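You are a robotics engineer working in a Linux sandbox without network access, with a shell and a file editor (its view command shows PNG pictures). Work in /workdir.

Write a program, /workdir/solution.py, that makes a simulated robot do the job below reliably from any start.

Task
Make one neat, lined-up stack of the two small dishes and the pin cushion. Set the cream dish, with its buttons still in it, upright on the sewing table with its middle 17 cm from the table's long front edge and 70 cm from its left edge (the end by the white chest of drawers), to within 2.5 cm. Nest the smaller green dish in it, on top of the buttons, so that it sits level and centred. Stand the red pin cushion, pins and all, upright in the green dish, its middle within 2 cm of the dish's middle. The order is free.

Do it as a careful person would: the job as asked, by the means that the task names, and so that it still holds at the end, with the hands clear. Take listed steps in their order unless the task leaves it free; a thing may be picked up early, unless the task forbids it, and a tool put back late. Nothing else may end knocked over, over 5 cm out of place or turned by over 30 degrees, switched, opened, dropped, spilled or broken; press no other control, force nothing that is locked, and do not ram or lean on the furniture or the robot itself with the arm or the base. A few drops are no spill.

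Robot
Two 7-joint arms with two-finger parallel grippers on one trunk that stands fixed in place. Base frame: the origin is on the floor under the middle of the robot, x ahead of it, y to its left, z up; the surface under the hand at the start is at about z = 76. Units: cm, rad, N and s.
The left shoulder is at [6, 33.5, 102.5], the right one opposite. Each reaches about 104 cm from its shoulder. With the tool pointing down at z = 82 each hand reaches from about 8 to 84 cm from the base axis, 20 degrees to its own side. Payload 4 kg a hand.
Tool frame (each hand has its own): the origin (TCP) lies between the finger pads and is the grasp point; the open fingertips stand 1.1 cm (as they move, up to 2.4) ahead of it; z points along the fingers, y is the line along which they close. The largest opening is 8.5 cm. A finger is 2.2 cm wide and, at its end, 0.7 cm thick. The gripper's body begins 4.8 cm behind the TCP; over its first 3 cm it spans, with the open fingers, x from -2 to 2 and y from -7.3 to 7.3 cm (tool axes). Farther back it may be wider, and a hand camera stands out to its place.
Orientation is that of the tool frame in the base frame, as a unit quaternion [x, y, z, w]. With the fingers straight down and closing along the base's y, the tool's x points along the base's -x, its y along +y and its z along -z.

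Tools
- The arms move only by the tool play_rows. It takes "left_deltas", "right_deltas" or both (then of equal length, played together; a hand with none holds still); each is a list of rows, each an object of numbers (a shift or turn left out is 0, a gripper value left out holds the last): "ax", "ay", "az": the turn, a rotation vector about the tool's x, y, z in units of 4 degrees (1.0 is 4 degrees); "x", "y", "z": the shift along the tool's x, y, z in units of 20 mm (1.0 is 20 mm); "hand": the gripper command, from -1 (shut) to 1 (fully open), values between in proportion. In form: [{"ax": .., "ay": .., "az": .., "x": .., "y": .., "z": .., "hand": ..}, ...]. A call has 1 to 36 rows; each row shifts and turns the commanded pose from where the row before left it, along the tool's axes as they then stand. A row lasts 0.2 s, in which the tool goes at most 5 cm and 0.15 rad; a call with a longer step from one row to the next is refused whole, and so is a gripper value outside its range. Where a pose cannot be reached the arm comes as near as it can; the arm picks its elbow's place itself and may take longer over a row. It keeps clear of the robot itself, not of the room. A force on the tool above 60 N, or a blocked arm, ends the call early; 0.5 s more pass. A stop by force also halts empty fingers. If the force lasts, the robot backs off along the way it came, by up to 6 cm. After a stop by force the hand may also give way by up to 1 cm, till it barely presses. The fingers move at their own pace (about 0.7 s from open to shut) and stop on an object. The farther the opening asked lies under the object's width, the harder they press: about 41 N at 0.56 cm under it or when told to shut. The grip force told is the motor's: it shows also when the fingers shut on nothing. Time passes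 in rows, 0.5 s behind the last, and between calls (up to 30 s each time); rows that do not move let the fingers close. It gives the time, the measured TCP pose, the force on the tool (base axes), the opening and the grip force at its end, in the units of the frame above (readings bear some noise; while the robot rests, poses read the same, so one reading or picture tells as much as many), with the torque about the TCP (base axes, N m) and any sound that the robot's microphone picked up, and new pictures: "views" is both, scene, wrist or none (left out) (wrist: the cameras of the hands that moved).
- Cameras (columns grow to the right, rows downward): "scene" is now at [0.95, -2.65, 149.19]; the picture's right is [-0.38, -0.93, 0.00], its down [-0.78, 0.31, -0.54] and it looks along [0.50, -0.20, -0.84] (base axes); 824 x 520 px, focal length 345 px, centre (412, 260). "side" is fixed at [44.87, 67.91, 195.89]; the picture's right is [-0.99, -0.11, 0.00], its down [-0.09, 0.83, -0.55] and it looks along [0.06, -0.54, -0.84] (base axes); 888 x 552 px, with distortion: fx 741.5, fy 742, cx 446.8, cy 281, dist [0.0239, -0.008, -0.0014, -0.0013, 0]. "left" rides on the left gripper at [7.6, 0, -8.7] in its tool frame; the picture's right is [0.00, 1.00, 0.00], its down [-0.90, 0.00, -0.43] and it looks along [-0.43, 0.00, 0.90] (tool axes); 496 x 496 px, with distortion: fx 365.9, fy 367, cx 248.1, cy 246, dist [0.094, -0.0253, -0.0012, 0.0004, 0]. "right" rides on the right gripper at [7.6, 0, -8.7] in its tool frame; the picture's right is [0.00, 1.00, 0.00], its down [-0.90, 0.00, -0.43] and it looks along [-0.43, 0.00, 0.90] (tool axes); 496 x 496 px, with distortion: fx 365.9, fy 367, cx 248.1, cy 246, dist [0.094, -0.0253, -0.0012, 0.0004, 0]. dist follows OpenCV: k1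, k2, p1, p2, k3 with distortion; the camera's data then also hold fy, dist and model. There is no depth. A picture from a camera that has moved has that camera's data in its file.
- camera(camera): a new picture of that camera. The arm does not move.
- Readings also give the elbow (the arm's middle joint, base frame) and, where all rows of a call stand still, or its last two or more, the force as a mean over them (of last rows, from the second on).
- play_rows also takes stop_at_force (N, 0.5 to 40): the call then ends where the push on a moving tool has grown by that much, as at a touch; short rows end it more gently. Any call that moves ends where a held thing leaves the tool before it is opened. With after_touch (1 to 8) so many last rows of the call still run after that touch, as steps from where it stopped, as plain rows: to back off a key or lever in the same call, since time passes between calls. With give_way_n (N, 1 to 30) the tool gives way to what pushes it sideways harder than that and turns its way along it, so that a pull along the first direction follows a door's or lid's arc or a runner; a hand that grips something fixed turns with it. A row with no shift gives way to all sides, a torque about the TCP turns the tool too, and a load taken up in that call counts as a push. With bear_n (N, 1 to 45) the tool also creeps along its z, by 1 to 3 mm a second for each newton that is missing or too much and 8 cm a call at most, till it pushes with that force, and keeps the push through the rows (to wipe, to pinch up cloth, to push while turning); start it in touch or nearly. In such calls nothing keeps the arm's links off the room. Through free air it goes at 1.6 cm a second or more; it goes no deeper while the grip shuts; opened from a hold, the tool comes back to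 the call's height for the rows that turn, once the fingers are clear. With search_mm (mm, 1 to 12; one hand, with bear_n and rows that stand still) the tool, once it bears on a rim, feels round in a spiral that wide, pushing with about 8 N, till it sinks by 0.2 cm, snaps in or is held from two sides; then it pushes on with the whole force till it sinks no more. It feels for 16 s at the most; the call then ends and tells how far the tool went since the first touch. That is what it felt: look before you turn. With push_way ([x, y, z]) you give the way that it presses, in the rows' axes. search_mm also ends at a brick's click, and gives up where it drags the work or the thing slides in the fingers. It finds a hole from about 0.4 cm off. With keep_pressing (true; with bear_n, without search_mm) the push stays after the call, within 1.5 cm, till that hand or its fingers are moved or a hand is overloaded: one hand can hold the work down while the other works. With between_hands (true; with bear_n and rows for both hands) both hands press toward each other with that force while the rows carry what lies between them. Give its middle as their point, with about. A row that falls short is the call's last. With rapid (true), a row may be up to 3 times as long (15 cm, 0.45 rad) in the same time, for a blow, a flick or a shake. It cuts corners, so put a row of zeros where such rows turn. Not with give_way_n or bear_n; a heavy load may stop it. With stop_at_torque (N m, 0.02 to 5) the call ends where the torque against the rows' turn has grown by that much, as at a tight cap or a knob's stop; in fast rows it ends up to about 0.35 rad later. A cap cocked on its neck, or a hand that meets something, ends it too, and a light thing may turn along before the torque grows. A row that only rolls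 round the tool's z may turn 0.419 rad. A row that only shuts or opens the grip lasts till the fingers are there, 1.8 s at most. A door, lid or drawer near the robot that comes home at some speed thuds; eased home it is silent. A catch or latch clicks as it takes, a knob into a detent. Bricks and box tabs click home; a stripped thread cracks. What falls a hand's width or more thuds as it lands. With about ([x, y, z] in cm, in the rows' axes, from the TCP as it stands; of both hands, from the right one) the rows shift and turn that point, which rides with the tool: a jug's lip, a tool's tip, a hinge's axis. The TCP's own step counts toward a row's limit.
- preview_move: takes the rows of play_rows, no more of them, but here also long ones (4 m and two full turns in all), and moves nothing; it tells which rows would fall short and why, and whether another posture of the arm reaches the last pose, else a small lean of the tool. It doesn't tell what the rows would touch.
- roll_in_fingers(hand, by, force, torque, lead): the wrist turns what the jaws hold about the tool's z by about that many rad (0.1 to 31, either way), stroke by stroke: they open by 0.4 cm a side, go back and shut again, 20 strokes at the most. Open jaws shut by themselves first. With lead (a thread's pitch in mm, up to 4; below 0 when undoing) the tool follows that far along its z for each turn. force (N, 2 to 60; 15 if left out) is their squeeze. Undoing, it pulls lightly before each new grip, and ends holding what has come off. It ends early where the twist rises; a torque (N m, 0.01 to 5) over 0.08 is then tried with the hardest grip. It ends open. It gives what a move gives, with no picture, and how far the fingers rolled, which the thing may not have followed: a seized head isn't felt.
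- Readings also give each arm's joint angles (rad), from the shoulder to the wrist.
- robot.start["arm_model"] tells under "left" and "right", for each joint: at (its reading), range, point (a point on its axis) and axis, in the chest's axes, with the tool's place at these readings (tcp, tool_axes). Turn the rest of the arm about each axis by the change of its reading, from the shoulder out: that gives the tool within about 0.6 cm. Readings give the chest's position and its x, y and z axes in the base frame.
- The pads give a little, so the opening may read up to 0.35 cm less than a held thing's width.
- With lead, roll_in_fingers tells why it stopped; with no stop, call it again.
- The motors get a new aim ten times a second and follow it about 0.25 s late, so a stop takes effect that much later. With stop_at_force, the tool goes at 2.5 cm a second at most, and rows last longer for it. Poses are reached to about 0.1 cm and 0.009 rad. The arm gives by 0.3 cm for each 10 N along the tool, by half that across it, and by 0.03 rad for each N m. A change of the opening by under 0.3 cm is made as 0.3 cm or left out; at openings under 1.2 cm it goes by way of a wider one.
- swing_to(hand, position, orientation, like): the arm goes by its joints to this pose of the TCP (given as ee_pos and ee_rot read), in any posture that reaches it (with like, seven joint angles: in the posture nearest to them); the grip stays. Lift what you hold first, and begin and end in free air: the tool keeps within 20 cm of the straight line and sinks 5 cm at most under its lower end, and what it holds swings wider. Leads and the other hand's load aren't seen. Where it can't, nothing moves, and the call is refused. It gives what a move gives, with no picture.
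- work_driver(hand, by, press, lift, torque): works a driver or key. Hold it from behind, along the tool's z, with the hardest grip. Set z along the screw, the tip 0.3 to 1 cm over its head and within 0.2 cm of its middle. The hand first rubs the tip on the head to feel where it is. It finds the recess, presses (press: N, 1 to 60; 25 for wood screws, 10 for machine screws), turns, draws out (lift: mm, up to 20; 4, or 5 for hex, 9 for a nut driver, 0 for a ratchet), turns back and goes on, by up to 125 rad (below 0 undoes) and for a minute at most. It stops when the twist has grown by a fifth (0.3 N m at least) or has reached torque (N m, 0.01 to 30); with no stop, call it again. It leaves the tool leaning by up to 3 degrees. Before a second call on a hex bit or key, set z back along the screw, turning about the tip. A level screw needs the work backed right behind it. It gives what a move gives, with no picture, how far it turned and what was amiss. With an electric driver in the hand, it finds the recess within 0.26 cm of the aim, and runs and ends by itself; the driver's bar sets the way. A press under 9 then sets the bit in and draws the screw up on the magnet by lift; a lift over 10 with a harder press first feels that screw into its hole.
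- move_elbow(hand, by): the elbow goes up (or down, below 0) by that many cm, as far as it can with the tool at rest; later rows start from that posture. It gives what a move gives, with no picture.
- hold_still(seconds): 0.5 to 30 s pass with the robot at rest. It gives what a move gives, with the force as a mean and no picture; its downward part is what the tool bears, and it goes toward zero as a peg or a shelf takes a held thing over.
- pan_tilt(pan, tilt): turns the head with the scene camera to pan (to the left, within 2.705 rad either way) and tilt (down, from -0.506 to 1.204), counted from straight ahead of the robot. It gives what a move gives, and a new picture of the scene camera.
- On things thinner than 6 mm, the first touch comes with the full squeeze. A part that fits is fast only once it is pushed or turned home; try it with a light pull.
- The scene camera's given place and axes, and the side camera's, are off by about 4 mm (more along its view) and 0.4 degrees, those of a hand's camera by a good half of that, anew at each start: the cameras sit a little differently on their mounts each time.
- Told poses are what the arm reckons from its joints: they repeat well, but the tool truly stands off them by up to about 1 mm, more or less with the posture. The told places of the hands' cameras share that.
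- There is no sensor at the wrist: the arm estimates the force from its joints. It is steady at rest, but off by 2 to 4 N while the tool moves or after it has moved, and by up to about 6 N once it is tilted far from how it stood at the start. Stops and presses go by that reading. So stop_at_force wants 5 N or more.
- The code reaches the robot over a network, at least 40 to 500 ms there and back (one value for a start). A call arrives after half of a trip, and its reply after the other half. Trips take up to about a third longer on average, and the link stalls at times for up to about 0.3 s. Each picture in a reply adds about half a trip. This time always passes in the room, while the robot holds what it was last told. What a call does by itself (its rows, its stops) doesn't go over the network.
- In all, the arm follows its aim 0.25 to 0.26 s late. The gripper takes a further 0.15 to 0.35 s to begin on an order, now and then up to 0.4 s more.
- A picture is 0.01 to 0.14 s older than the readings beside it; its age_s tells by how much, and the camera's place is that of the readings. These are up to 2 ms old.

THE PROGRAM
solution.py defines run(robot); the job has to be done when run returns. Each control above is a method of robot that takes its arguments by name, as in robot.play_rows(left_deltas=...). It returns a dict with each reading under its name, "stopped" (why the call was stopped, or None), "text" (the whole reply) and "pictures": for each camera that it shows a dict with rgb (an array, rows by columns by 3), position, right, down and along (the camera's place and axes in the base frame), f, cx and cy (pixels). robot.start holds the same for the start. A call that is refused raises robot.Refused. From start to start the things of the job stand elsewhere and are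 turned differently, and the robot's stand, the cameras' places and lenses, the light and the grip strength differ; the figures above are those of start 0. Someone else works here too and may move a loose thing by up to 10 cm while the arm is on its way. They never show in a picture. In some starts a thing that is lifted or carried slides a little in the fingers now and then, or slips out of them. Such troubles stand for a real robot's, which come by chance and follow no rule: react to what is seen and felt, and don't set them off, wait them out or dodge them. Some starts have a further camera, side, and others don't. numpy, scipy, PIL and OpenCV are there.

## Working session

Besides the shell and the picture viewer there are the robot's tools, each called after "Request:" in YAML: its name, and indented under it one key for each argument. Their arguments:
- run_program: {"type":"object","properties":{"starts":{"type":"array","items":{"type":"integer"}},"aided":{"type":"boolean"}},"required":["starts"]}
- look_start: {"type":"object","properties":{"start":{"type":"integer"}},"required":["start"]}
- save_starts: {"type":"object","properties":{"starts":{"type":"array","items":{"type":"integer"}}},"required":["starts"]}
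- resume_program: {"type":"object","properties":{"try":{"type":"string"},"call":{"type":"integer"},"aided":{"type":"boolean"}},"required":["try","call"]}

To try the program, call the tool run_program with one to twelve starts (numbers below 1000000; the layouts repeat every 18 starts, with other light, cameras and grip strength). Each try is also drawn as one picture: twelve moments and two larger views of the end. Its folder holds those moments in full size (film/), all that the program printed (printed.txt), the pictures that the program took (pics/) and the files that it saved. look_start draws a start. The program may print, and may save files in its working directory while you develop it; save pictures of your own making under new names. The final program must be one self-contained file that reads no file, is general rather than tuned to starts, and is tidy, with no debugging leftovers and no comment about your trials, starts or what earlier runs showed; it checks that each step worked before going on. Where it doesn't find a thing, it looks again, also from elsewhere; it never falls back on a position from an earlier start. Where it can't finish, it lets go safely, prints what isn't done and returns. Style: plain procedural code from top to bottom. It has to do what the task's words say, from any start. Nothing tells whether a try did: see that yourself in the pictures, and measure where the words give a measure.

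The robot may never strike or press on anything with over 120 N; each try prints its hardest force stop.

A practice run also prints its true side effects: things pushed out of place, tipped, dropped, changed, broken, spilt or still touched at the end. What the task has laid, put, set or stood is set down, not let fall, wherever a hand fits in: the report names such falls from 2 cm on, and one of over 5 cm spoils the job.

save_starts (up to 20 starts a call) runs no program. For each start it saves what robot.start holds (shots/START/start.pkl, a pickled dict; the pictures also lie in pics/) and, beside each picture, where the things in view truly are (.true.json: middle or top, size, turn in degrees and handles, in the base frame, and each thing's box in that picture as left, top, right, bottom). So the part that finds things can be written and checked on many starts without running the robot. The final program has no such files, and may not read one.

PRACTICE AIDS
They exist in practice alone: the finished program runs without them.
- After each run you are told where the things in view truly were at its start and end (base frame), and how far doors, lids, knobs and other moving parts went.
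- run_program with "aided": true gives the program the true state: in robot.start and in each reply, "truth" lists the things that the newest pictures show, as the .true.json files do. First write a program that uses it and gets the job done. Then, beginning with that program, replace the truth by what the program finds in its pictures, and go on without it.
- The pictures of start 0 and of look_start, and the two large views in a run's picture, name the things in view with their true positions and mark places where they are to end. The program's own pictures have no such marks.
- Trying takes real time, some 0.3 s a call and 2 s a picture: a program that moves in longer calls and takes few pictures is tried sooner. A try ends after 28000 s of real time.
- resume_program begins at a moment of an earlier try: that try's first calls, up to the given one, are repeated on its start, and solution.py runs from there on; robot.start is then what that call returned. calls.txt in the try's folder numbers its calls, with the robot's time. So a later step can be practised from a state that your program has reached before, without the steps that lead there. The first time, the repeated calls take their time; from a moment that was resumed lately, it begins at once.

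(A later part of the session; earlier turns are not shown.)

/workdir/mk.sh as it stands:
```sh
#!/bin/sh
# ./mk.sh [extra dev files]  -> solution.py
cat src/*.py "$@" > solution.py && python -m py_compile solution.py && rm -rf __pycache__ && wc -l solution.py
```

```bash
cd /workdir; cat src/b_see.py src/b_track.py
```

```text
# ---------------------------------------------------------------- pictures

def prepare(picture):
    """Add log-colour layers to a picture: brightness, redness and yellowness."""
    logs = np.log(cv2.GaussianBlur(picture['rgb'].astype(np.float32), (0, 0), 0.8) + 4.0)
    layers = np.dstack([logs.mean(axis=2), logs[..., 0] - logs[..., 1], logs[..., 1] - logs[..., 2]])
    return dict(picture, layers=layers, position=np.array(picture['position'], float))


def project(picture, points):
    """Pixels of base-frame points; points far out of view land outside the picture."""
    offset = points - picture['position']
    depth = np.maximum(offset @ picture['along'], 1e-3)
    x, y = offset @ picture['right'] / depth, offset @ picture['down'] / depth
    k1, k2, p1, p2, k3 = picture.get('dist', (0.0,) * 5)
    r2 = np.minimum(x * x + y * y, 2.0)
    gain = 1 + r2 * (k1 + r2 * (k2 + r2 * k3))
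    u = x * gain + 2 * p1 * x * y + p2 * (r2 + 2 * x * x)
    v = y * gain + 2 * p2 * x * y + p1 * (r2 + 2 * y * y)
    pixels = np.stack([picture['cx'] + picture['f'] * u, picture['cy'] + picture.get('fy', picture['f']) * v], -1)
    return np.clip(pixels, -1e4, 1e4)


def sample(picture, points):
    """The layers at a two-dimensional array of base-frame points; NaN out of view."""
    pixels = project(picture, points).astype(np.float32)
    return cv2.remap(picture['layers'], pixels, None, cv2.INTER_LINEAR,
                     borderMode=cv2.BORDER_CONSTANT, borderValue=(np.nan,) * 3)


def level_grid(middle, reach, step):
    """Points of a level rectangle; rows run along x, columns along y."""
    reach = np.broadcast_to(reach, 2)
    xs = middle[0] + np.arange(-reach[0], reach[0] + step / 2, step)
    ys = middle[1] + np.arange(-reach[1], reach[1] + step / 2, step)
    x, y = np.meshgrid(xs, ys, indexing='ij')
    return np.dstack([x, y, np.full_like(x, middle[2])])


def ramp(value, low, high):
    """0 at low, 1 at high, level beyond both."""
    return np.nan_to_num(np.clip((value - low) / (high - low), 0.0, 1.0))


# ---------------------------------------------------------------- the table

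def edge_evidence(picture, origin, inward, lengths, offsets, width, full=0.25):
    """How well a wooden top ends at each offset (columns) along a line (rows), 0 to 1."""
    along = np.cross(UP, inward)
    points = origin + lengths[:, None, None] * along + offsets[None, :, None] * inward
    inner, outer = sample(picture, points + width * inward), sample(picture, points - width * inward)
    step = inner - outer
    change = np.maximum(step[..., 0], step[..., 1] + step[..., 2])
    return ramp(change, 0.02, full) * ramp(inner[..., 1] + inner[..., 2], 0.1, 0.3)


def best_offset(evidence, offsets):
    """The middle of the strongest ridge of evidence, and its strength."""
    strength = evidence.mean(axis=0)
    peak = int(np.argmax(strength))
    near = np.abs(offsets - offsets[peak]) < 1.0
    weights = np.maximum(strength - 0.7 * strength[peak], 0.0) * near + 1e-9 * near
    return float(offsets @ weights / weights.sum()), float(strength[peak])


def find_corner(picture):
    """From afar: the table's front left corner and the heading square to its front edge."""
    origin, offsets = UP * TABLE_Z, np.arange(10.0, 50.0, 0.2)
    lengths = np.arange(-20.0, 50.0, 1.0)
    fits = [best_offset(edge_evidence(picture, origin, way(heading), lengths, offsets, 0.2, 0.8), offsets) + (heading,)
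            for heading in np.arange(-15.0, 15.1, 0.5)]
    distance, strength, heading = max(fits, key=lambda fit: fit[1])
    if strength < 0.3:
        return None
    origin = origin + distance * way(heading)
    offsets = np.arange(-100.0, -40.0, 0.2)
    evidence = edge_evidence(picture, origin, way(heading - 90), np.arange(2.0, 40.0, 0.5), offsets, 0.5)
    distance, strength = best_offset(evidence, offsets)
    return (origin + distance * way(heading - 90), heading) if strength > 0.55 else None


def find_edge(pictures, near, inward):
    """From close by: how far inward of near a table edge lies, or None.

    Only edges at the table's height agree between the pictures; those on the floor shift.
    Thin seams do not agree between the two widths.
    """
    offsets, lengths = np.arange(-3.5, 3.5, 0.05), np.arange(-6.0, 6.0, 0.2)
    evidence = np.min([edge_evidence(picture, near, inward, lengths, offsets, width)
                       for picture in pictures for width in (0.25, 0.55)], axis=0)
    offset, strength = best_offset(evidence, offsets)
    return offset if strength > 0.35 else None


# ---------------------------------------------------------------- the dishes

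def rim_spokes(normal):
    first = unit(np.cross([0.0, 1.0, 0.0], normal))
    angles = np.linspace(0, 2 * np.pi, SPOKES, endpoint=False)[:, None]
    return np.cos(angles) * first + np.sin(angles) * np.cross(normal, first)


def dish_coloured(layers, dish, leeway=0.0):
    low, high = dish['redness']
    return (layers[..., 1] > low) & (layers[..., 1] < high + leeway) & (np.abs(layers[..., 2] - 0.1) < 0.25 + leeway)


def search_rim(picture, dish, middle, reach):
    """The centres of the best few level rings of the dish's size and colour, at the height of middle."""
    step, radius = 0.25, dish['radius']
    grid = level_grid(middle, np.add(reach, radius), step)
    layers = sample(picture, grid)
    shade = np.maximum(layers[..., :2], np.mean(dish['redness'])) @ dish['contrast'] - np.abs(layers[..., 2] - 0.1)
    slopes = np.nan_to_num(np.gradient(cv2.GaussianBlur(shade, (0, 0), 0.8), step))
    slopes /= np.hypot(*slopes) + 0.15

    spots = level_grid(np.zeros(3), radius + 1.0, step)
    distance = np.maximum(np.linalg.norm(spots, axis=2), 1e-6)
    ring = np.exp(-0.5 * ((distance - radius) / 0.2) ** 2)
    score = sum(cv2.filter2D(slopes[i], -1, -spots[..., i] / distance * ring / ring.sum(),
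                             borderType=cv2.BORDER_CONSTANT) for i in range(2))
    wall = (distance > radius - 1.2) & (distance < radius - 0.2)
    coloured = np.float32(dish_coloured(layers, dish))
    score = score * cv2.filter2D(coloured, -1, wall / wall.sum(), borderType=cv2.BORDER_CONSTANT)
    peaks = score >= cv2.dilate(score, np.ones((17, 17), np.uint8))
    return grid[peaks][np.argsort(-score[peaks])[:6]]


def rim_edges(picture, dish, centre, normal, width):
    """On each spoke, the point within width of the rim where the dish's colour ends most sharply."""
    spokes = rim_spokes(normal)
    offsets = np.arange(-width - 0.12, width + 0.121, 0.03)
    points = centre + spokes[:, None] * (dish['radius'] + offsets)[None, :, None]
    layers = sample(picture, points)
    step = np.nan_to_num(layers[:, :-8] - layers[:, 8:])
    fall = np.maximum(step[..., :2] * dish['contrast'], 0.0).sum(axis=2) + np.abs(step[..., 2])
    fall *= dish_coloured(layers[:, :-8], dish, 0.1) * np.exp(-0.5 * (offsets[4:-4] / (1.2 * width)) ** 2)
    index = np.argmax(fall, axis=1)
    return points[np.arange(SPOKES), index + 4][fall.max(axis=1) > 0.06]


def rim_misses(pose, rays, eye, radius):
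    """How far outside the rim the rays meet its plane; pose is a centre and two slopes."""
    normal = np.array([pose[3], pose[4], 1.0])
    hits = eye + rays * ((pose[:3] - eye) @ normal / (rays @ normal))[:, None]
    return np.linalg.norm(hits - pose[:3], axis=1) - radius


def fit_rim(picture, dish, centre, normal, shifts=None, widths=(0.9, 0.6, 0.4, 0.25, 0.25)):
    """Fit the rim from a first guess. Give its pose and the share of it that was seen.

    With shifts, it keeps its slope and moves only along these directions.
    """
    freedom = np.diag([1.0, 1.0, 1.0, 0.15, 0.15]) if shifts is None else np.pad(shifts, ((0, 0), (0, 2)))
    guess, change, eye = np.r_[centre, normal[:2] / normal[2]], np.zeros(len(freedom)), picture['position']
    pixel = np.linalg.norm(centre - eye) / picture['f']
    radius = dish['radius'] + 0.6 * pixel  # a pale rim blurs outward
    for width in widths:
        rays = rim_edges(picture, dish, centre, normal, width + pixel) - eye
        if len(rays) < 12:
            return dict(centre=centre, normal=normal, share=0.0)
        change = least_squares(lambda c: np.r_[rim_misses(guess + c @ freedom, rays, eye, radius), 0.02 * c],
                               change, loss='cauchy', f_scale=width / 4).x
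        fitted = guess + change @ freedom
        centre, normal = fitted[:3], unit([fitted[3], fitted[4], 1.0])
    on_rim = np.abs(rim_misses(fitted, rays, eye, radius)) < 0.06 + 0.6 * pixel
    return dict(centre=centre, normal=normal, share=float(on_rim.sum() / SPOKES))


def fit_any_rim(picture, dish, guesses, enough):
    """Fit freely from one guess after another till enough of the rim is seen; give the best fit."""
    best = dict(share=0.0)
    for centre, normal in guesses:
        start = fit_rim(picture, dish, centre, normal, LEVEL, widths=(0.9, 0.5))
        for fit in (fit_rim(picture, dish, start['centre'], normal, widths=(0.5, 0.35, 0.25, 0.25)),
                    fit_rim(picture, dish, centre, normal)):
            if fit['share'] > best['share'] + 0.03 and tilt(fit) < 40.0:
                best = fit
        if best['share'] >= enough:
            break
    return best


def locate_dish(picture, dish, near, reach):
    """The pose of a dish that lies within reach of near, level or not, or None."""
    centres = search_rim(picture, dish, near, reach)
    guesses = [(centre, UP) for centre in centres[:3]]
    guesses += [(centres[0] + UP * lift, leaning(slope, heading))
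                for slope, lift in ((11.0, 0.5), (24.0, 1.0)) for heading in range(0, 360, 60)]
    fit = fit_any_rim(picture, dish, guesses, 0.85)
    return fit if fit['share'] > 0.65 and -1.5 < base_height(dish, fit) < 5.0 else None


# ---------------------------------------------------------------- the pin cushion

def cushion_template(picture, middle, normal, step):
    """Cap, belt and surround of the cushion, as they fall on the level of its middle."""
    to_ball = turn_onto(UP, normal) / CUSHION_AXES
    rays = unit((level_grid(middle, 7.0, step) - picture['position']) @ to_ball)
    eye = (picture['position'] - middle - 0.3 * UP) @ to_ball  # its shaded underside hardly shows
    nearest = eye - rays * (rays @ eye)[..., None]
    miss = np.linalg.norm(nearest, axis=2)
    height = nearest[..., 2] - rays[..., 2] * np.sqrt(np.maximum(1 - miss ** 2, 0.0))
    body = ramp(miss, 1.08, 0.92)
    cap = ramp(height, 0.35, 0.7)
    parts = body * cap, body * (1 - cap), (1 - body) * (miss < 1.35)
    return [np.float32(part / max(part.sum(), 1.0)) for part in parts]


def search_cushion(picture, middle, normal, reach, step):
    """The best match for a teal cap over a red belt at the height of middle: its pose and score."""
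    grid = level_grid(middle, reach + 7.0, step)
    layers = sample(picture, grid)
    red = np.float32(ramp(layers[..., 1], 0.3, 0.6) * ramp(layers[..., 1] - layers[..., 2], 0.1, 0.4))
    teal = np.float32(ramp(layers[..., 1], -0.05, -0.45))
    cap, belt, surround = cushion_template(picture, middle, normal, step)
    in_cap = cv2.matchTemplate(teal - red, cap, cv2.TM_CCORR)
    in_belt = cv2.matchTemplate(red, belt, cv2.TM_CCORR)
    outside = cv2.matchTemplate(red + teal, surround, cv2.TM_CCORR)
    score = np.sqrt(np.maximum(in_cap, 0.0) * np.maximum(in_belt, 0.0)) - 0.7 * outside
    best = np.unravel_index(np.argmax(score), score.shape)
    return dict(centre=grid[best[0] + len(cap) // 2, best[1] + len(cap) // 2], normal=normal, score=float(score[best]))


def best_match(matches):
    return max(matches, key=lambda match: match['score'])


def locate_cushion(picture, near, reach):
    """The pose of the cushion, upright or tipped, or None. Upright, its middle would be within reach of near.

    The search goes tile by tile, as the view changes across the table.
    """
    tiles = level_grid(near, np.floor((np.asarray(reach) + 4.9) / 10.0) * 10.0, 10.0).reshape(-1, 3)
    upright = best_match(search_cushion(picture, tile, UP, 5.0, 0.25) for tile in tiles)
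    raised = upright['centre'] + TIPPED_RISE * UP
    aslant = best_match(search_cushion(picture, raised, leaning(TIPPED, heading), 3.0, 0.25)
                        for heading in range(0, 360, 20))
    upright, aslant = (search_cushion(picture, pose['centre'], pose['normal'], 1.5, 0.1) for pose in (upright, aslant))
    pose = aslant if aslant['score'] > upright['score'] + 0.05 else upright
    return pose if pose['score'] > 0.2 else None


def locate(picture, thing, near, reach):
    if thing is CUSHION:
        return locate_cushion(picture, near, reach)
    return locate_dish(picture, thing, near, reach)


# ---------------------------------------------------------------- a thing in the fingers

def outlines(picture):
    """The strength of a picture's edges, 0 to 1."""
    slopes = np.array(np.gradient(picture['layers'][..., :2] * np.float32([1.0, 2.0]), axis=(0, 1)))
    strength = np.sqrt((slopes ** 2).sum(axis=(0, 3)))
    return cv2.GaussianBlur(strength / (strength + 0.04), (0, 0), 1.5)


def tool_view(picture, position, rotation):
    """A hand's picture with its place in the tool's frame and its outlines as the one layer."""
    axes = {name: rotation.T @ picture[name] for name in ('right', 'down', 'along')}
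    return dict(picture, position=rotation.T @ (picture['position'] - position), layers=outlines(picture), **axes)


def surface_points(thing, pose):
    """Points about the rim of a dish or on the top of the cushion, ring by ring."""
    if thing is CUSHION:
        radii = np.linspace(0.1, 0.97, 30) * thing['radius']
        heights = thing['height'] * np.sqrt(1.0 - (radii / thing['radius']) ** 2)
    else:
        radii = thing['radius'] + np.arange(-0.8, 0.35, 0.04)
        heights = np.zeros_like(radii)
    rings = radii[:, None, None] * rim_spokes(pose['normal']) + heights[:, None, None] * pose['normal']
    return pose['centre'] + rings


def behind_fingers(points, gap):
    """Which tool-frame points the fingers hide from the hand's camera."""
    share = np.minimum((CAMERA_AT[0] - 1.5) / np.maximum(CAMERA_AT[0] - points[..., 0], 1e-3), 1.0)
    y, z = share * np.abs(points[..., 1]), CAMERA_AT[2] + share * (points[..., 2] - CAMERA_AT[2])
    beside = (y > gap / 2 - 0.5) & (y < gap / 2 + 1.8 + 1.5 * np.maximum(-z, 0.0))
    return (points[..., 0] < 1.8) & (z < TIP + 0.5) & beside


def measure_slide(thing, grasp, picture, down, gap):
    """How far a held thing has shifted in the tool's frame, and how well it then matches its first view."""
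    view = dict(grasp['view'], layers=outlines(picture))
    points = surface_points(thing, grasp)
    pattern = sample(grasp['view'], points)
    shown = np.isfinite(pattern) & ~behind_fingers(points, gap)
    points, pattern = points[shown][None], pattern[shown]
    pivot = grasp['centre'] if thing is CUSHION else np.array([0.0, 0.0, TIP - 0.5])

    def moved(change, spots):
        return pivot + change[:3] + (spots - pivot) @ Rotation.from_rotvec(change[3:] / 5.0).as_matrix().T

    def match(change):
        edges = sample(view, moved(change, points))[0]
        seen = np.isfinite(edges)
        likeness = np.corrcoef(pattern[seen], edges[seen])[0, 1] if seen.mean() > 0.6 else 0.0
        return likeness - 0.02 * np.linalg.norm(change)

    # It slides down between the pads; the cushion may roll there, and a dish may droop.
    slope = unit(down * [1.0, 0.0, 1.0])
    if thing is CUSHION:
        turns = np.outer(np.arange(-1.5, 1.6, 0.25), [0.0, 1.0, 0.0])
    else:
        turns = np.outer(np.arange(0.0, 1.6, 0.125), unit(np.cross(grasp['centre'] - pivot, down)))
    change = max((np.r_[slide * slope, turn] for slide in np.arange(-0.2, 2.5, 0.1) for turn in turns), key=match)
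    steps = np.vstack([np.zeros(6), np.eye(6)[[0, 2, 3, 4]], -np.eye(6)[[0, 2, 3, 4]]])
    for size in (0.1,) * 5 + (0.05,) * 3:
        change = max(change + size * steps, key=match)
    return moved(change, grasp['centre']) - grasp['centre'], match(change)
```

```bash
cd /workdir; cat src/c_move.py src/d_find.py
```

```text
# ---------------------------------------------------------------- the arms

def keep(reply):
    readings.update(reply)
    return reply


def tool_pose(hand):
    return np.array(readings[hand + '_ee_pos']), Rotation.from_quat(readings[hand + '_ee_rot']).as_matrix()


def tool_heading(hand):
    return bearing(tool_pose(hand)[1][:, 2])


def gap_command(gap):
    return float(np.clip(2.0 * gap / OPEN - 1.0, -1.0, 1.0))


def move(robot, hand, position, rotation, step=4.0, gap=None, touch=None):
    """Go straight to a pose, step cm a row, and stop at a force of touch. Tell if it got there."""
    start, facing = tool_pose(hand)
    turn = Rotation.from_matrix(facing.T @ rotation).as_rotvec()
    count = max(1, int(np.ceil(max(np.linalg.norm(position - start) / step, np.linalg.norm(turn) / 0.1))))
    rows = []
    for index in range(count):
        axes = facing @ Rotation.from_rotvec(turn * index / count).as_matrix()
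        values = np.r_[axes.T @ (position - start) / 2.0, np.degrees(turn) / 4.0] / count
        rows.append(dict(zip(('x', 'y', 'z', 'ax', 'ay', 'az'), values.tolist())))
    if gap is not None:
        rows[0]['hand'] = gap_command(gap)
    options = {} if touch is None else dict(stop_at_force=touch)
    for first in range(0, count, 36):
        if keep(robot.play_rows(**{hand + '_deltas': rows[first:first + 36]}, **options))['stopped']:
            break
    reached, facing = tool_pose(hand)
    return np.linalg.norm(reached - position) < 0.5 and Rotation.from_matrix(facing.T @ rotation).magnitude() < 0.06


def shift(robot, hand, by, **options):
    position, rotation = tool_pose(hand)
    return move(robot, hand, position + by, rotation, **options)


def withdraw(robot, hand, distance, **options):
    """Back away along the fingers."""
    return shift(robot, hand, -distance * tool_pose(hand)[1][:, 2], **options)


def swing(robot, hand, position, rotation, like):
    """Go to a pose by the joints. The planner may miss a way that exists, so it is asked again."""
    pose = dict(position=position.tolist(), orientation=Rotation.from_matrix(rotation).as_quat().tolist())
    for tries_left in (2, 1, 0):
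        try:
            return keep(robot.swing_to(hand=hand, like=like, **pose))
        except robot.Refused:
            if not tries_left:
                raise


def grip(robot, hand, gap):
    keep(robot.play_rows(**{hand + '_deltas': [dict(hand=gap_command(gap))]}))


def draw_back(robot, hand):
    """Raise the hand over the small things and bring it straight back from the tall ones, to where it can swing."""
    position, rotation = tool_pose(hand)
    if position[2] < TABLE_Z + 22.0:
        move(robot, hand, at_height(position, TABLE_Z + 24.0), rotation, gap=OPEN)
    if position[0] > 53.0:
        shift(robot, hand, (48.0 - position[0]) * way(0.0))


def park(robot, hand):
    """Put the hand aside, out of the head's view."""
    place = np.array([28.0, 50.0 * SIDE[hand], TABLE_Z + 32.0])
    if np.linalg.norm(tool_pose(hand)[0] - place) > 1.0:
        draw_back(robot, hand)
        swing(robot, hand, place, aim(0.0, 0.0, -90.0 * SIDE[hand]), PARK_JOINTS)


def look(robot, camera):
    return prepare(robot.camera(camera=camera)['pictures'][camera])


def look_around(robot, pan, down):
    """Turn the head (rad) and take a picture once it stands."""
    if np.abs(np.subtract(readings['head pan, tilt'], (pan, down))).max() > 0.02:
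        keep(robot.pan_tilt(pan=pan, tilt=down))
    return look(robot, 'scene')


def look_down_at(robot, hand, point, distance, heading=0.0):
    """Bring the hand's camera to a distance from a point, with the fingers straight down."""
    rotation = aim(0.0, heading, -90.0 * SIDE[hand])
    move(robot, hand, point - rotation @ (CAMERA_AT + distance * CAMERA_LOOKS), rotation)
    return look(robot, hand)


def within_reach(hand, position, rotation):
    """Is the wrist neither too near the shoulder nor too far, and clear of the trunk?"""
    wrist = position - WRIST * rotation[:, 2]
    distance = np.linalg.norm(wrist - [6.0, 33.5 * SIDE[hand], 102.5])
    return WRIST_RANGE[0] < distance < WRIST_RANGE[1] and (wrist[0] > 28.0 or wrist[1] * SIDE[hand] > 20.0)


# ---------------------------------------------------------------- finding things

def refine_edge(robot, near, inward, spots):
    """Correct the table's corner by close pictures of one edge, taken looking at these spots."""
    for distance in (36.0, 43.0):
        offset = find_edge([look_down_at(robot, 'left', spot, distance) for spot in spots], near, inward)
        if offset is not None:
            table['corner'] = table['corner'] + offset * inward
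            return
    print("An edge of the table is faint from close by; going by the head's picture of it.")


def find_goal(robot):
    """Measure the table's edges: roughly with the head's camera, then closely with a hand's."""
    for pan, down in ((0.45, 0.95), (0.25, 1.05), (0.7, 0.85), (0.0, 0.9)):
        found = find_corner(look_around(robot, pan, down))
        if found is not None:
            break
    else:
        raise RuntimeError("the table's edges were not found")
    table['corner'], table['heading'] = found
    inward, rightward = way(table['heading']), way(table['heading'] - 90.0)
    refine_edge(robot, on_table(14.0, 0.0), rightward, [on_table(14.0, along) for along in (4.0, 12.0)])
    # The floor is wooden too: the front edge shows best against the robot's own grey foot.
    middle = -table['corner'] @ rightward
    refine_edge(robot, on_table(0.0, middle), inward, [on_table(back, middle - 13.0) for back in (15.0, 8.0)])
    park(robot, 'left')
    return on_table(FROM_FRONT, FROM_LEFT)


def glance(picture, thing, near, reach):
    """Where a thing stands on the table in a picture from afar, or None. Its tilt does not show from there."""
    near = at_height(near, TABLE_Z + thing['height'])
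    if thing is CUSHION:
        pose = locate_cushion(picture, near, reach)
        return pose and dict(centre=at_height(pose['centre'], near[2]), normal=UP)
    fits = [fit_rim(picture, thing, centre, UP, LEVEL) for centre in search_rim(picture, thing, near, reach)]
    best = max(fits, key=lambda fit: fit['share'])
    return best if best['share'] > 0.6 else None


def seek(robot, thing):
    """Find a thing anywhere on the table: with the head's camera, else with the hand's."""
    likely = left_lying.pop(thing['name'], None)
    for pan, down in (HEAD_AHEAD, (0.35, 0.75), (-0.35, 0.95)):
        pose = glance(look_around(robot, pan, down), thing, on_table(38.0, 70.0), (34.0, 50.0))
        if pose is not None:
            return pose
    if likely is not None:
        return likely  # the hand looks for it there as it closes in
    hand = thing['hand']
    for back, aside in ((20.0, 0.0), (40.0, 0.0), (40.0, 12.0)):
        spot = on_table(back, FROM_LEFT - aside * SIDE[hand], TABLE_Z + thing['height'])
        pose = locate(look_down_at(robot, hand, spot, 42.0, -WORK_HEADING * SIDE[hand]), thing, spot, 25.0)
        if pose is not None:
            break
    park(robot, hand)
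    if pose is None:
        raise RuntimeError('the %s was not found' % thing['name'])
    return pose


def settled(thing, pose):
    """A pose that is all but flat on the table, made exactly so."""
    if tilt(pose) < 3.0 and abs(base_height(thing, pose)) < 0.7:
        return dict(pose, centre=at_height(pose['centre'], TABLE_Z + thing['height']), normal=UP)
    return pose


def see_stack(picture, near):
    """The poses of the cream dish and of what lies in or on it; None for what is not seen there."""
    cream = locate_dish(picture, CREAM, near, 12.0)
    if cream is None:
        return None, None, None
    seat = cream['centre'] + (CREAM['floor'] + GREEN['height'] - CREAM['height']) * cream['normal']
    green = fit_rim(picture, GREEN, seat, cream['normal'], LEVEL, widths=(0.6, 0.35, 0.25))
    cushion = locate_cushion(picture, at_height(seat, TABLE_Z + STACK_FLOOR + CUSHION['height']), 0.0)
    if green['share'] < (0.8 if cushion is None else 0.55):
        green = locate_dish(picture, GREEN, seat + UP, 6.0)
    near_cream = [pose if pose is not None and apart(pose['centre'], seat) < 5.0 else None for pose in (green, cushion)]
    return (settled(CREAM, cream), *near_cream)


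def survey(robot, goal):
    """Look from above at the place for the stack. If the cream dish is not there, find it."""
    near = at_height(goal, TABLE_Z + CREAM['height'])
    for distance, heading in ((30.0, WORK_HEADING), (34.0, WORK_HEADING - 45.0), (34.0, WORK_HEADING - 90.0)):
        stack = see_stack(look_down_at(robot, 'right', near, distance, heading), near)
        park(robot, 'right')
        if stack[0] is not None:
            return stack
        cream = seek(robot, CREAM)
        near = cream['centre']
        if apart(near, goal) > 14.0:
            return cream, None, None
    raise RuntimeError('the cream dish cannot be made out')
```

```bash
cd /workdir; cat src/e_take.py src/f_job.py
```

```text
# ---------------------------------------------------------------- taking and carrying

def grasp_pose(thing, pose, heading):
    """The tool's pose for pinching a dish's near wall, or for taking the cushion under its pins."""
    slope = turn_onto(UP, pose['normal'])
    rotation = slope @ aim(thing['lean'], heading, thing['roll'])
    along = rotation[:, 2]
    if thing is CUSHION:
        return pose['centre'] + 0.35 * pose['normal'] - 0.45 * along, rotation
    tip = pose['centre'] - (thing['radius'] - 0.1) * slope @ way(heading) + thing['depth'] * along
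    outer_tip = tip[2] - (thing['gap'] / 2 + 0.7) * np.hypot(along[0], along[1])
    too_low = max(0.0, TABLE_Z + 0.2 - outer_tip)
    return tip - (TIP - too_low / along[2]) * along, rotation


def entry_direction(thing, pose, heading):
    """How the fingers come in: along themselves, but round a cushion on the table in the plane of its belt."""
    if thing is CUSHION and base_height(thing, pose) < 1.0:
        return turn_onto(UP, pose['normal']) @ way(heading)
    return grasp_pose(thing, pose, heading)[1][:, 2]


def hand_outline(gap):
    """Tool-frame points on the fingers, and on the bulk behind them: knuckles, wrist and camera."""
    fingers = [(x, side * (gap / 2 + 1.4 - 0.4 * z), z) for x in (-1.3, 1.3) for side in (-1, 0, 1) for z in range(-4, 3)]
    knuckles = [(x, side * min(gap / 2 + 4.6, 7.3), z) for x in (-2.0, 2.0) for side in (-1, 1) for z in (-5.0, -8.0)]
    wrist = [at_height(4.7 * way(angle), z) for angle in range(0, 360, 45) for z in np.arange(-9.0, -WRIST, -3.0)]
    camera = [(10.5, y, z) for y in (-5.0, 5.0) for z in (-8.0, -13.0)]
    return np.array(fingers), np.vstack([knuckles, wrist, camera])


def way_is_free(thing, pose, heading, stack):
    """On its way in, does the hand's bulk keep off the machine, and all of it off the stack?"""
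    position, rotation = grasp_pose(thing, pose, heading)
    entry = entry_direction(thing, pose, heading)
    stops = [position - back * entry + 1.5 * max(back - 8.0, 0.0) * UP for back in (0.0, 3.0, 6.0, 8.0, 12.0, 16.0)]
    fingers, bulk = (np.vstack([stop + part @ rotation.T for stop in stops]) for part in hand_outline(thing['gap']))
    offsets = bulk - on_table(*MACHINE)
    if np.any((offsets @ way(table['heading']) > 0.0) & (offsets @ way(table['heading'] - 90.0) > 0.0)):
        return False
    low = [point for point in np.vstack([fingers, bulk]) if point[2] < TABLE_Z + CREAM['height'] + 0.4]
    return stack is None or all(apart(point, stack) > CREAM['radius'] + 0.4 for point in low)


def choose_heading(thing, pose, wanted, stack=None):
    """The heading nearest to the wanted one that the arm reaches by a free way.

    A tipped cushion is taken from its raised side.
    """
    headings = np.arange(-45.0, 126.0, 2.5) * -SIDE[thing['hand']]
    if thing is CUSHION and tipped(pose):
        wanted = bearing(pose['normal'])
        headings = headings[np.abs(headings - wanted) < 36.0]
    for heading in sorted(headings.tolist(), key=lambda heading: abs(heading - wanted)):
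        if within_reach(thing['hand'], *grasp_pose(thing, pose, heading)) and way_is_free(thing, pose, heading, stack):
            return heading
    raise RuntimeError('the %s is out of reach' % thing['name'])


def in_tool(hand, pose):
    position, rotation = tool_pose(hand)
    return dict(centre=rotation.T @ (pose['centre'] - position), normal=rotation.T @ pose['normal'])


def in_base(hand, grasp):
    position, rotation = tool_pose(hand)
    return dict(centre=position + rotation @ grasp['centre'], normal=rotation @ grasp['normal'])


def holding_pose(thing, grasp, centre, heading):
    """The tool's pose that holds a thing level with its centre at a place."""
    rotation = aim(thing['lean'], heading, thing['roll'])
    rotation = turn_onto(rotation @ grasp['normal'], UP) @ rotation
    return centre - rotation @ (grasp['centre'] + grasp['slide']), rotation


def holds(thing):
    """Do the fingers press on something as wide as this thing?"""
    narrowest, widest = (4.5, 7.6) if thing is CUSHION else (0.3, 1.2)
    hand = thing['hand']
    return readings[hand + '_gripper_force'] > 1.5 and narrowest < readings[hand + '_finger_gap'] < widest


def still_held(robot, thing, grasp, play):
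    """Look how far a thing has slid in the fingers and note it in its grasp. Is that less than play?"""
    if not holds(thing):
        print('The %s has slipped out of the fingers.' % thing['name'])
        return False
    hand = thing['hand']
    down = -UP @ tool_pose(hand)[1]
    slide, likeness = measure_slide(thing, grasp, look(robot, hand), down, readings[hand + '_finger_gap'])
    if likeness < 0.35 or np.linalg.norm(slide) > play:
        print('The %s has slid in the fingers; putting it down to take it anew.' % thing['name'])
        return False
    grasp['slide'] = slide
    return True


def close_in_on_dish(robot, dish, pose, wanted, stack):
    """Bring the open fingers astride the wall, looking anew on the way. Give the dish's pose, or None."""
    hand = dish['hand']
    for back, gap, leeway in ((20.0, OPEN, 3.0), (10.0, OPEN, 1.5), (3.5, dish['gap'], 0.4)):
        for _ in range(3):
            heading = wanted = choose_heading(dish, pose, wanted, stack)
            position, rotation = grasp_pose(dish, pose, heading)
            move(robot, hand, position - back * rotation[:, 2], rotation, gap=gap)
            seen = locate_dish(look(robot, hand), dish, pose['centre'], 12.0)
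            if seen is None:
                return None
            change, pose = apart(seen['centre'], pose['centre']), settled(dish, seen)
            if change < leeway:
                break
            if back < 10.0 and change > 1.5:
                withdraw(robot, hand, 6.0)
        else:
            return None
    if not move(robot, hand, *grasp_pose(dish, pose, heading), step=0.5, touch=8.0):
        return None
    seen = fit_rim(look(robot, hand), dish, pose['centre'], pose['normal'], widths=(0.5, 0.35, 0.25))
    return pose if seen['share'] > 0.35 and apart(seen['centre'], pose['centre']) < 0.8 else None


def ready_for_cushion(robot, pose, heading):
    """Swing the right hand, high over the table, into a posture whose wrist can turn through all headings."""
    twist = float(np.clip((heading - 25.0) / 33.0, -1.8, 1.8))
    like = [0.4 - twist / 3, 0.6, 0.0, 1.8, twist, -1.1, 0.3 - twist / 3]
    draw_back(robot, 'right')
    swing(robot, 'right', np.array([52.0, -6.0, TABLE_Z + 27.0]), grasp_pose(CUSHION, pose, heading)[1], like)


def close_in_on_cushion(robot, pose, wanted, stack):
    """Slide the open fingers round the cushion, under its pins. Give its pose, or None."""
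    heading = bearing(pose['normal']) if tipped(pose) else wanted
    ready_for_cushion(robot, pose, heading)
    base = base_height(CUSHION, pose)
    level = TABLE_Z + base + CUSHION['height']
    for back, up, leeway in ((16.0, 14.0, 3.0), (13.0, 7.0, 1.5), (8.0, 1.0, 0.5)):
        for _ in range(3):
            position, rotation = grasp_pose(CUSHION, pose, heading)
            entry = entry_direction(CUSHION, pose, heading)
            move(robot, 'right', position - back * entry + up * UP, rotation, gap=OPEN)
            seen = locate_cushion(look(robot, 'right'), at_height(pose['centre'], level), 12.0)
            if seen is None:
                return None
            change, turn = apart(seen['centre'], pose['centre']), angle_between(seen['normal'], pose['normal'])
            pose, heading = seen, choose_heading(CUSHION, seen, heading, stack)
            if change < leeway and turn < 25.0:
                break
            if turn >= 25.0:
                ready_for_cushion(robot, pose, heading)
            elif change > 2.0:
                shift(robot, 'right', (14.0 - up) * UP)
        else:
            return None
    position, rotation = grasp_pose(CUSHION, pose, heading)
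    entry = entry_direction(CUSHION, pose, heading)
    if not (move(robot, 'right', position - 6.0 * entry, rotation, gap=CUSHION['loose'] if base > 1.0 else OPEN)
            and move(robot, 'right', position, rotation, step=0.5, touch=8.0)):
        return None
    seen = search_cushion(look(robot, 'right'), pose['centre'], pose['normal'], 3.0, 0.1)
    return pose if seen['score'] > 0.2 and apart(seen['centre'], pose['centre']) < 1.2 else None


def close_fingers(robot, thing, pose):
    """Grip a thing. Give its grasp (its pose in the tool's frame and a first view of it), or None."""
    hand = thing['hand']
    grip(robot, hand, thing['grip'])
    if not holds(thing):
        return None
    picture = look(robot, hand)
    if thing is not CUSHION:
        # The fingers draw the dish to their middle as they shut.
        seen = fit_rim(picture, thing, pose['centre'], pose['normal'], np.eye(3), widths=(0.6, 0.35, 0.25))
        if seen['share'] > 0.4 and apart(seen['centre'], pose['centre']) < 0.8:
            pose = dict(pose, centre=at_height(seen['centre'], pose['centre'][2]))
    return dict(in_tool(hand, pose), slide=np.zeros(3), view=tool_view(picture, *tool_pose(hand)))


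def take(robot, thing, pose, heading, stack=None):
    """Grip a thing at about this heading and lift it. Give its grasp, or None with the fingers clear."""
    if thing is CUSHION:
        pose = close_in_on_cushion(robot, pose, heading, stack)
    else:
        pose = close_in_on_dish(robot, thing, pose, heading, stack)
    if pose is None:
        print('The %s is not where it was, or the way to it is not free.' % thing['name'])
        back_off(robot, thing)
        return None
    grasp = close_fingers(robot, thing, pose)
    if grasp is None:
        print('The fingers missed the %s.' % thing['name'])
        let_go(robot, thing)
        return None
    shift(robot, thing['hand'], thing['lift'] * UP, step=0.5)
    if still_held(robot, thing, grasp, PLAY):
        return grasp
    put_down(robot, thing, grasp, base_height(thing, pose))
    return None


def carry(robot, thing, grasp, place, base, heading, leg=7.0, play=PLAY):
    """Carry a thing level till its base is that high over a place, leg by leg. Tell if it got there.

    A slide of less than play is made up for on the next leg.
    """
    hand = thing['hand']
    start, first_heading = in_base(hand, grasp)['centre'], tool_heading(hand)
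    legs = int(np.ceil(max(apart(start, place) / leg, abs(heading - first_heading) / 25.0, 1e-3)))
    for done in np.arange(1, legs + 1) / legs:
        centre = at_height(start + done * (place - start), TABLE_Z + base + thing['height'])
        position, rotation = holding_pose(thing, grasp, centre, first_heading + done * (heading - first_heading))
        rise = position[2] - tool_pose(hand)[0][2]
        if rise > 0.6:
            shift(robot, hand, rise * UP, step=1.0)
        arrived = holds(thing) and move(robot, hand, position, rotation, step=1.5)
        if not (still_held(robot, thing, grasp, play) and arrived):
            return False
    return True


def put_down(robot, thing, grasp, base):
    """Lower what the fingers hold till it touches or its base is that high, and let go."""
    hand = thing['hand']
    pose = in_base(hand, grasp)
    if holds(thing):
        shift(robot, hand, -max(base_height(thing, pose) - base + 0.1, 0.0) * UP, step=0.3, touch=7.0)
    # A cushion that slips catches its pins on the fingers and tips away from the hand.
    slope, rise = (TIPPED, TIPPED_RISE) if thing is CUSHION else (0.0, 0.0)
    left_lying[thing['name']] = dict(centre=at_height(pose['centre'], TABLE_Z + thing['height'] + rise),
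                                     normal=leaning(slope, tool_heading(hand)))
    let_go(robot, thing)


def back_off(robot, thing):
    """Draw the fingers clear of a thing."""
    if thing is CUSHION:
        withdraw(robot, thing['hand'], 6.0, step=0.6)
        withdraw(robot, thing['hand'], 3.0, step=2.0, gap=OPEN)
    else:
        withdraw(robot, thing['hand'], 3.0, step=0.4)
        withdraw(robot, thing['hand'], 5.0, step=2.0)


def let_go(robot, thing):
    """Open only as far as frees the thing, and back off."""
    grip(robot, thing['hand'], max(thing['loose'], readings[thing['hand'] + '_finger_gap'] + 0.4))
    back_off(robot, thing)


# ---------------------------------------------------------------- the steps

def wanted_heading(thing, failures):
    return table['heading'] + thing['headings'][failures // 2 % len(thing['headings'])]


def placing_heading(thing, place, base):
    """Near the robot, a hand works from its own side."""
    pose = dict(centre=at_height(place, TABLE_Z + base + thing['height']), normal=UP)
    return choose_heading(thing, pose, -WORK_HEADING * SIDE[thing['hand']])


def set_cream_dish(robot, cream, goal, failures):
    last_heading = placing_heading(CREAM, goal, 0.0)
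    grasp = take(robot, CREAM, cream, wanted_heading(CREAM, failures))
    if grasp is not None:
        carry(robot, CREAM, grasp, goal, CLEARANCE, last_heading)
        put_down(robot, CREAM, grasp, 0.0)
    park(robot, 'left')


def bring_over_stack(robot, thing, grasp, stack, seen_before):
    """Carry a thing low to the stack's side, see if the stack has moved, and go just over its rim to its middle.

    Tell if it got there. Over the rim there is nowhere to put it down, so every slide is made up for.
    """
    over = CREAM['height'] + 1.2
    offset = at_height(in_base(thing['hand'], grasp)['centre'] - stack, 0.0)
    distance = CREAM['radius'] + thing['radius'] + (5.0 if thing is CUSHION else 3.0)
    if np.linalg.norm(offset) > distance:
        # It comes in from the hand's own side, where it could be picked up again.
        side = stack + distance * way(np.clip(-60.0, bearing(offset) - 35.0, bearing(offset) + 35.0))
        if not carry(robot, thing, grasp, side, CLEARANCE, placing_heading(thing, stack, over)):
            return False
        seen = glance(look_around(robot, *HEAD_AHEAD), CREAM, stack, 12.0)
        if seen is not None and seen_before is not None and apart(seen['centre'], seen_before['centre']) > 0.8:
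            print('The stack has been moved; going to where it is now.')
            stack = stack + seen['centre'] - seen_before['centre']
    return carry(robot, thing, grasp, stack, over, placing_heading(thing, stack, over), leg=5.0, play=np.inf)


def nest_green_dish(robot, stack, failures):
    seen_before = glance(look_around(robot, *HEAD_AHEAD), CREAM, stack, 3.0)
    grasp = take(robot, GREEN, seek(robot, GREEN), wanted_heading(GREEN, failures), stack)
    if grasp is not None and bring_over_stack(robot, GREEN, grasp, stack, seen_before):
        # The outer finger does not fit between the walls: the dish slides the last bit as the fingers part.
        position, rotation = tool_pose('right')
        position = at_height(position + 0.3 * way(tool_heading('right')), TABLE_Z + CREAM['height'] + 2.35)
        move(robot, 'right', position, rotation, step=0.3, touch=7.0)
        let_go(robot, GREEN)
    elif grasp is not None:
        put_down(robot, GREEN, grasp, 0.0)
    park(robot, 'right')


def stand_cushion(robot, stack, cushion, failures):
    """Fetch the cushion from the table or, if it is given, shift it within the green dish."""
    seen_before = glance(look_around(robot, *HEAD_AHEAD), CREAM, stack, 3.0)
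    if cushion is None:
        grasp = take(robot, CUSHION, seek(robot, CUSHION), wanted_heading(CUSHION, failures), stack)
    else:
        grasp = take(robot, CUSHION, cushion, WORK_HEADING)
    if grasp is not None:
        held, heading = in_base('right', grasp), tool_heading('right')
        if tipped(held):
            print('The pin cushion lay tipped; standing it up.')
            there = cushion is not None
            carry(robot, CUSHION, grasp, stack if there else held['centre'], base_height(CUSHION, held), heading)
        else:
            # From beside the machine it has to come straight out before the hand turns.
            out = held['centre'] - 12.0 * way(heading)
            free = apart(held['centre'], stack) < 35.0 or carry(robot, CUSHION, grasp, out, CUSHION['lift'], heading)
            there = free and bring_over_stack(robot, CUSHION, grasp, stack, seen_before)
        put_down(robot, CUSHION, grasp, STACK_FLOOR if there else 0.0)
    park(robot, 'right')


def push(robot, rim, radius, place, tip_z):
    """Push a dish's rim toward a place with two fingers set a little apart."""
    heading = bearing(place - rim)
    gap = 0.8 * radius
    behind = np.sqrt(radius ** 2 - (gap / 2) ** 2) + 1.1
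    start = at_height(rim - (behind + 1.5) * way(heading), tip_z + 2.0)
    end = at_height(place - behind * way(heading), tip_z + 2.0)
    for hand in sorted(SIDE, key=lambda name: -SIDE[name] * start[1]):
        for roll in (0.0, 180.0):
            rotation = aim(0.0, heading, roll)
            try:
                swing(robot, hand, start + 20.0 * UP, rotation, PARK_JOINTS)
            except robot.Refused:
                continue
            if (move(robot, hand, start + 7.0 * UP, rotation, gap=gap)
                    and move(robot, hand, start, rotation, step=0.5, touch=8.0)):
                move(robot, hand, end, rotation, step=0.3, touch=12.0)
                shift(robot, hand, -1.5 * way(heading), step=0.5)
            shift(robot, hand, 12.0 * UP, step=2.0)
            park(robot, hand)
            return
    raise RuntimeError('the stack is out of reach')


def steps_left(goal, cream, green, cushion):
    """What is still to be done, in order."""
    steps = []
    if green is not None and (apart(green['centre'], cream['centre']) > 0.8
                              or angle_between(green['normal'], cream['normal']) > 4.0):
        steps.append('level the green dish')
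    if apart(cream['centre'], goal) > 1.5 or tilt(cream) > 4.0:
        steps.append('set the cream dish' if green is None and cushion is None else 'line up the stack')
    if green is None:
        steps.append('nest the green dish')
    if green is None or cushion is None or apart(cushion['centre'], green['centre']) > 1.7 or tipped(cushion):
        steps.append('stand the pin cushion')
    return steps


def try_step(robot, step, failures, goal, cream, green, cushion):
    if step == 'set the cream dish':
        set_cream_dish(robot, cream, goal, failures)
    elif step == 'nest the green dish':
        nest_green_dish(robot, cream['centre'], failures)
    elif step == 'stand the pin cushion':
        stand_cushion(robot, green['centre'], cushion, failures)
    elif step == 'level the green dish':
        push(robot, green['centre'], GREEN['radius'], cream['centre'], TABLE_Z + CREAM['height'] + 0.3)
    else:
        push(robot, cream['centre'], CREAM['radius'], goal, TABLE_Z + CREAM['height'] - 0.8)


def give_up(robot):
    """Set down whatever a hand still holds, and put both hands aside."""
    try:
        for thing in (CREAM, GREEN, CUSHION):
            if holds(thing):
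                shift(robot, thing['hand'], -6.0 * UP, step=0.3, touch=7.0)
                let_go(robot, thing)
        for hand in SIDE:
            park(robot, hand)
    except robot.Refused as reason:
        print('The hands stay where they are: %s' % reason)


def run(robot):
    """Look at the stack, make one try at the next step, and look again, till all is in place."""
    keep(robot.start)
    steps, tried = ['set the cream dish', 'nest the green dish', 'stand the pin cushion'], []
    try:
        for hand in SIDE:
            park(robot, hand)
        goal = find_goal(robot)
        while True:
            cream, green, cushion = survey(robot, goal)
            steps = steps_left(goal, cream, green, cushion)
            if not steps:
                break
            failures = tried.count(steps[0])
            if failures == ATTEMPTS:
                raise RuntimeError('%d tries failed' % ATTEMPTS)
            tried.append(steps[0])
            try_step(robot, steps[0], failures, goal, cream, green, cushion)
    except (RuntimeError, robot.Refused) as reason:
        print('Not done: %s (%s).' % (', '.join(steps), reason))
        give_up(robot)
        return
    print('Done: the cream dish is %.1f cm from its place, the green dish %.1f cm and the cushion %.1f cm off centre.'
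          % (apart(cream['centre'], goal), apart(green['centre'], cream['centre']),
             apart(cushion['centre'], green['centre'])))
```

```bash
cd /workdir; cat dev/wrap.py; cat dev/dig.py; cat dev/mkfault.py; ./mk.sh dev/wrap.py; ls runs 2>/dev/null | tail -5; ls
```

```text
# ---- development trace
import sys as _sys, traceback as _tb, pickle as _pk
_T = open('trace.txt', 'w'); _LOG = []
def _fmt(v):
    if isinstance(v, dict): return '{' + ' '.join('%s=%s' % (k, _fmt(x)) for k, x in v.items() if k in ('centre', 'normal', 'share', 'score')) + '}' if 'centre' in v else v.get('name', 'dict')
    if isinstance(v, (tuple, list)): return '(' + ', '.join(_fmt(x) for x in v) + ')'
    if isinstance(v, np.ndarray): return '[' + ' '.join('%.2f' % x for x in v.ravel()) + ']'
    if isinstance(v, (float, np.floating)): return '%.2f' % v
    return str(v)
def _say(*a): _T.write(' '.join(map(str, a)) + '\n'); _T.flush()
def _who(): return '>'.join(f.name for f in _tb.extract_stack() if f.name in globals() and f.name[0] != '_' and f.name not in ('run', 'keep', 'try_step', 'move', 'shift', 'look', 'withdraw'))
class _Proxy:
    def __init__(s, robot): s._r = robot; s.start = robot.start; s.Refused = robot.Refused; s.n = 0
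    def __getattr__(s, name):
        def _call(**k):
            try: r = getattr(s._r, name)(**k)
            except s.Refused as e:
                _say('REFUSED', name, _who(), e); raise
            s.n += 1
            if name == 'camera':
                _LOG.append(('%d %s' % (s.n, _who()), r)); _say(s.n, 'pic#%d' % (len(_LOG) - 1), k['camera'], *[('T:%s %s t%s' % (t['name'], t['centre'], t['tilt'])) for t in r.get('truth', []) if t['name'] in ('button dish', 'pin dish', 'pin cushion')])
            elif name != 'pan_tilt':
                h = k.get('hand') or ('left' if 'left_deltas' in k else 'right')
                _say(s.n, r['clock'], _who(), h[0], r[h + '_ee_pos'], 'F', r[h + '_contact_force'], 'gap', r[h + '_finger_gap'], r[h + '_gripper_force'], 'q', [round(x, 1) for x in r[h + '_joint angles']], str(r['stopped'] or '')[:90])
            return r
        return _call
def _spy(name):
    f = globals()[name]
    def _g(*a, **k):
        r = f(*a, **k)
        if name == 'best_offset':
            if len(a[1]) == 140: _say('      best_offset', _fmt(r))
        elif name != 'move': _say('     ', name, '->', _fmt(r))
        elif not r: _say('      NOT ARRIVED, wanted', _fmt(a[2]))
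        return r
    globals()[name] = _g
for _n in 'move best_offset find_corner find_edge find_goal seek locate_dish locate_cushion measure_slide choose_heading see_stack steps_left close_fingers'.split():
    if _n in globals(): _spy(_n)
_run, _print = run, print
def print(*a): _print(*a); _say('PRINT', *a)
def run(robot):
    try: _run(_Proxy(robot))
    except Exception: _say(_tb.format_exc()); _print(_tb.format_exc()[-600:])
    _pk.dump([('start', robot.start)] + _LOG, open('log.pkl', 'wb'))
"""dig.py RUNGLOB : one-paragraph digest per trace"""
import sys,glob,re
for d in sorted(glob.glob('/workdir/runs/'+sys.argv[1])):
    try: L=open(d+'/trace.txt').read().split('\n')
    except Exception: continue
    out=[];n=0;who=''
    for l in L:
        m=re.match(r'(\d+) (\S+) (\S+)',l)
        if m:
            n=int(m[1])
            if not m[2].startswith('pic'): who=m[3].replace('set_cream_dish','C').replace('nest_green_dish','G').replace('stand_cushion','P').replace('close_in_on_','').replace('bring_over_stack','bos')
        if 'best_offset' in l: out.append('e'+l.split(',')[1].strip(' )'))
        elif 'find_goal ->' in l: out.append('goal'+l.split('->')[1].replace(' 76.00',''))
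        elif l.startswith('PRINT') and 'Done' not in l: out.append('%d"%s"'%(n,l[10:50]))
        elif 'stopped' in l or 'ended' in l: out.append('%d STOP(%s%s)'%(n,who,' slip' if 'left the' in l else ''))
        elif 'NOT ARRIVED' in l and not (out and out[-1].startswith('%d STOP'%n)): out.append('%d NA(%s)'%(n,who))
        elif 'REFUSED' in l or 'Traceback' in l: out.append(l[:150])
        elif 'steps_left' in l: out.append('%d>%s'%(n,l.split('-> (')[1].split(',')[0][:9]))
        elif re.search(r'(seek|locate_dish) -> None',l) and 'survey' not in who: out.append('%d none'%n)
    print(d.split('/')[-1],' '.join(out))
"""mkfault.py 'dict start->[faults]' -> dev/fault.py ; fault=(kind,thing,dist)"""
import sys,pickle
F=eval(sys.argv[1]); K={tuple(pickle.load(open('/workdir/shots/%d/start.pkl'%s,'rb'))['right_ee_pos']):f for s,f in F.items()}
open('/workdir/dev/fault.py','w').write('''

_K=%r
_F=[]
_sh, _fg, _sl, _bos, _run2 = still_held, find_goal, steps_left, bring_over_stack, run
_G={}
def find_goal(robot):
    _G['goal']=_fg(robot); return _G['goal']
def still_held(robot, thing, grasp, play):
    d=apart(in_base(thing['hand'],grasp)['centre'],_G['goal'])
    for f in _F:
        if f[0] in ('drop','slid') and thing['name'].split()[-2 if thing is not CUSHION else -1]==f[1] and d<f[2] and holds(thing):
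            _F.remove(f); print('FAULT',f,'at %%.1f'%%d)
            if f[0]=='slid': return False
            g=readings[thing['hand']+'_finger_gap']
            grip(robot,thing['hand'],7.6 if thing is CUSHION else g+.8); keep(robot.hold_still(seconds=0.5)); grip(robot,thing['hand'],thing["grip"])
            break
    return _sh(robot,thing,grasp,play)
def steps_left(goal,cream,green,cushion):
    for f in _F:
        if f[0]=='goal' and (green if f[1]=='green' else cushion) is not None:
            _F.remove(f); print('FAULT',f); goal+=np.array(f[2]); break
    return _sl(goal,cream,green,cushion)
def bring_over_stack(robot,thing,grasp,stack,seen):
    for f in _F:
        if f[0]=='off' and f[1] in thing['name']:
            _F.remove(f); print('FAULT',f); stack=stack+np.array(f[2]); break
    return _bos(robot,thing,grasp,stack,seen)
def run(robot):
    k=min(_K,key=lambda k:np.linalg.norm(np.subtract(k,robot.start['right_ee_pos']))); _F.extend(_K[k]); _run2(robot)
''' % K)
1099 solution.py
013_start0
013_start13
013_start4
013_start5
014_start0
crops.py
dev
mk.sh
mont.py
pics
runs
shots
solution.py
src
start0
summ.py
v
```

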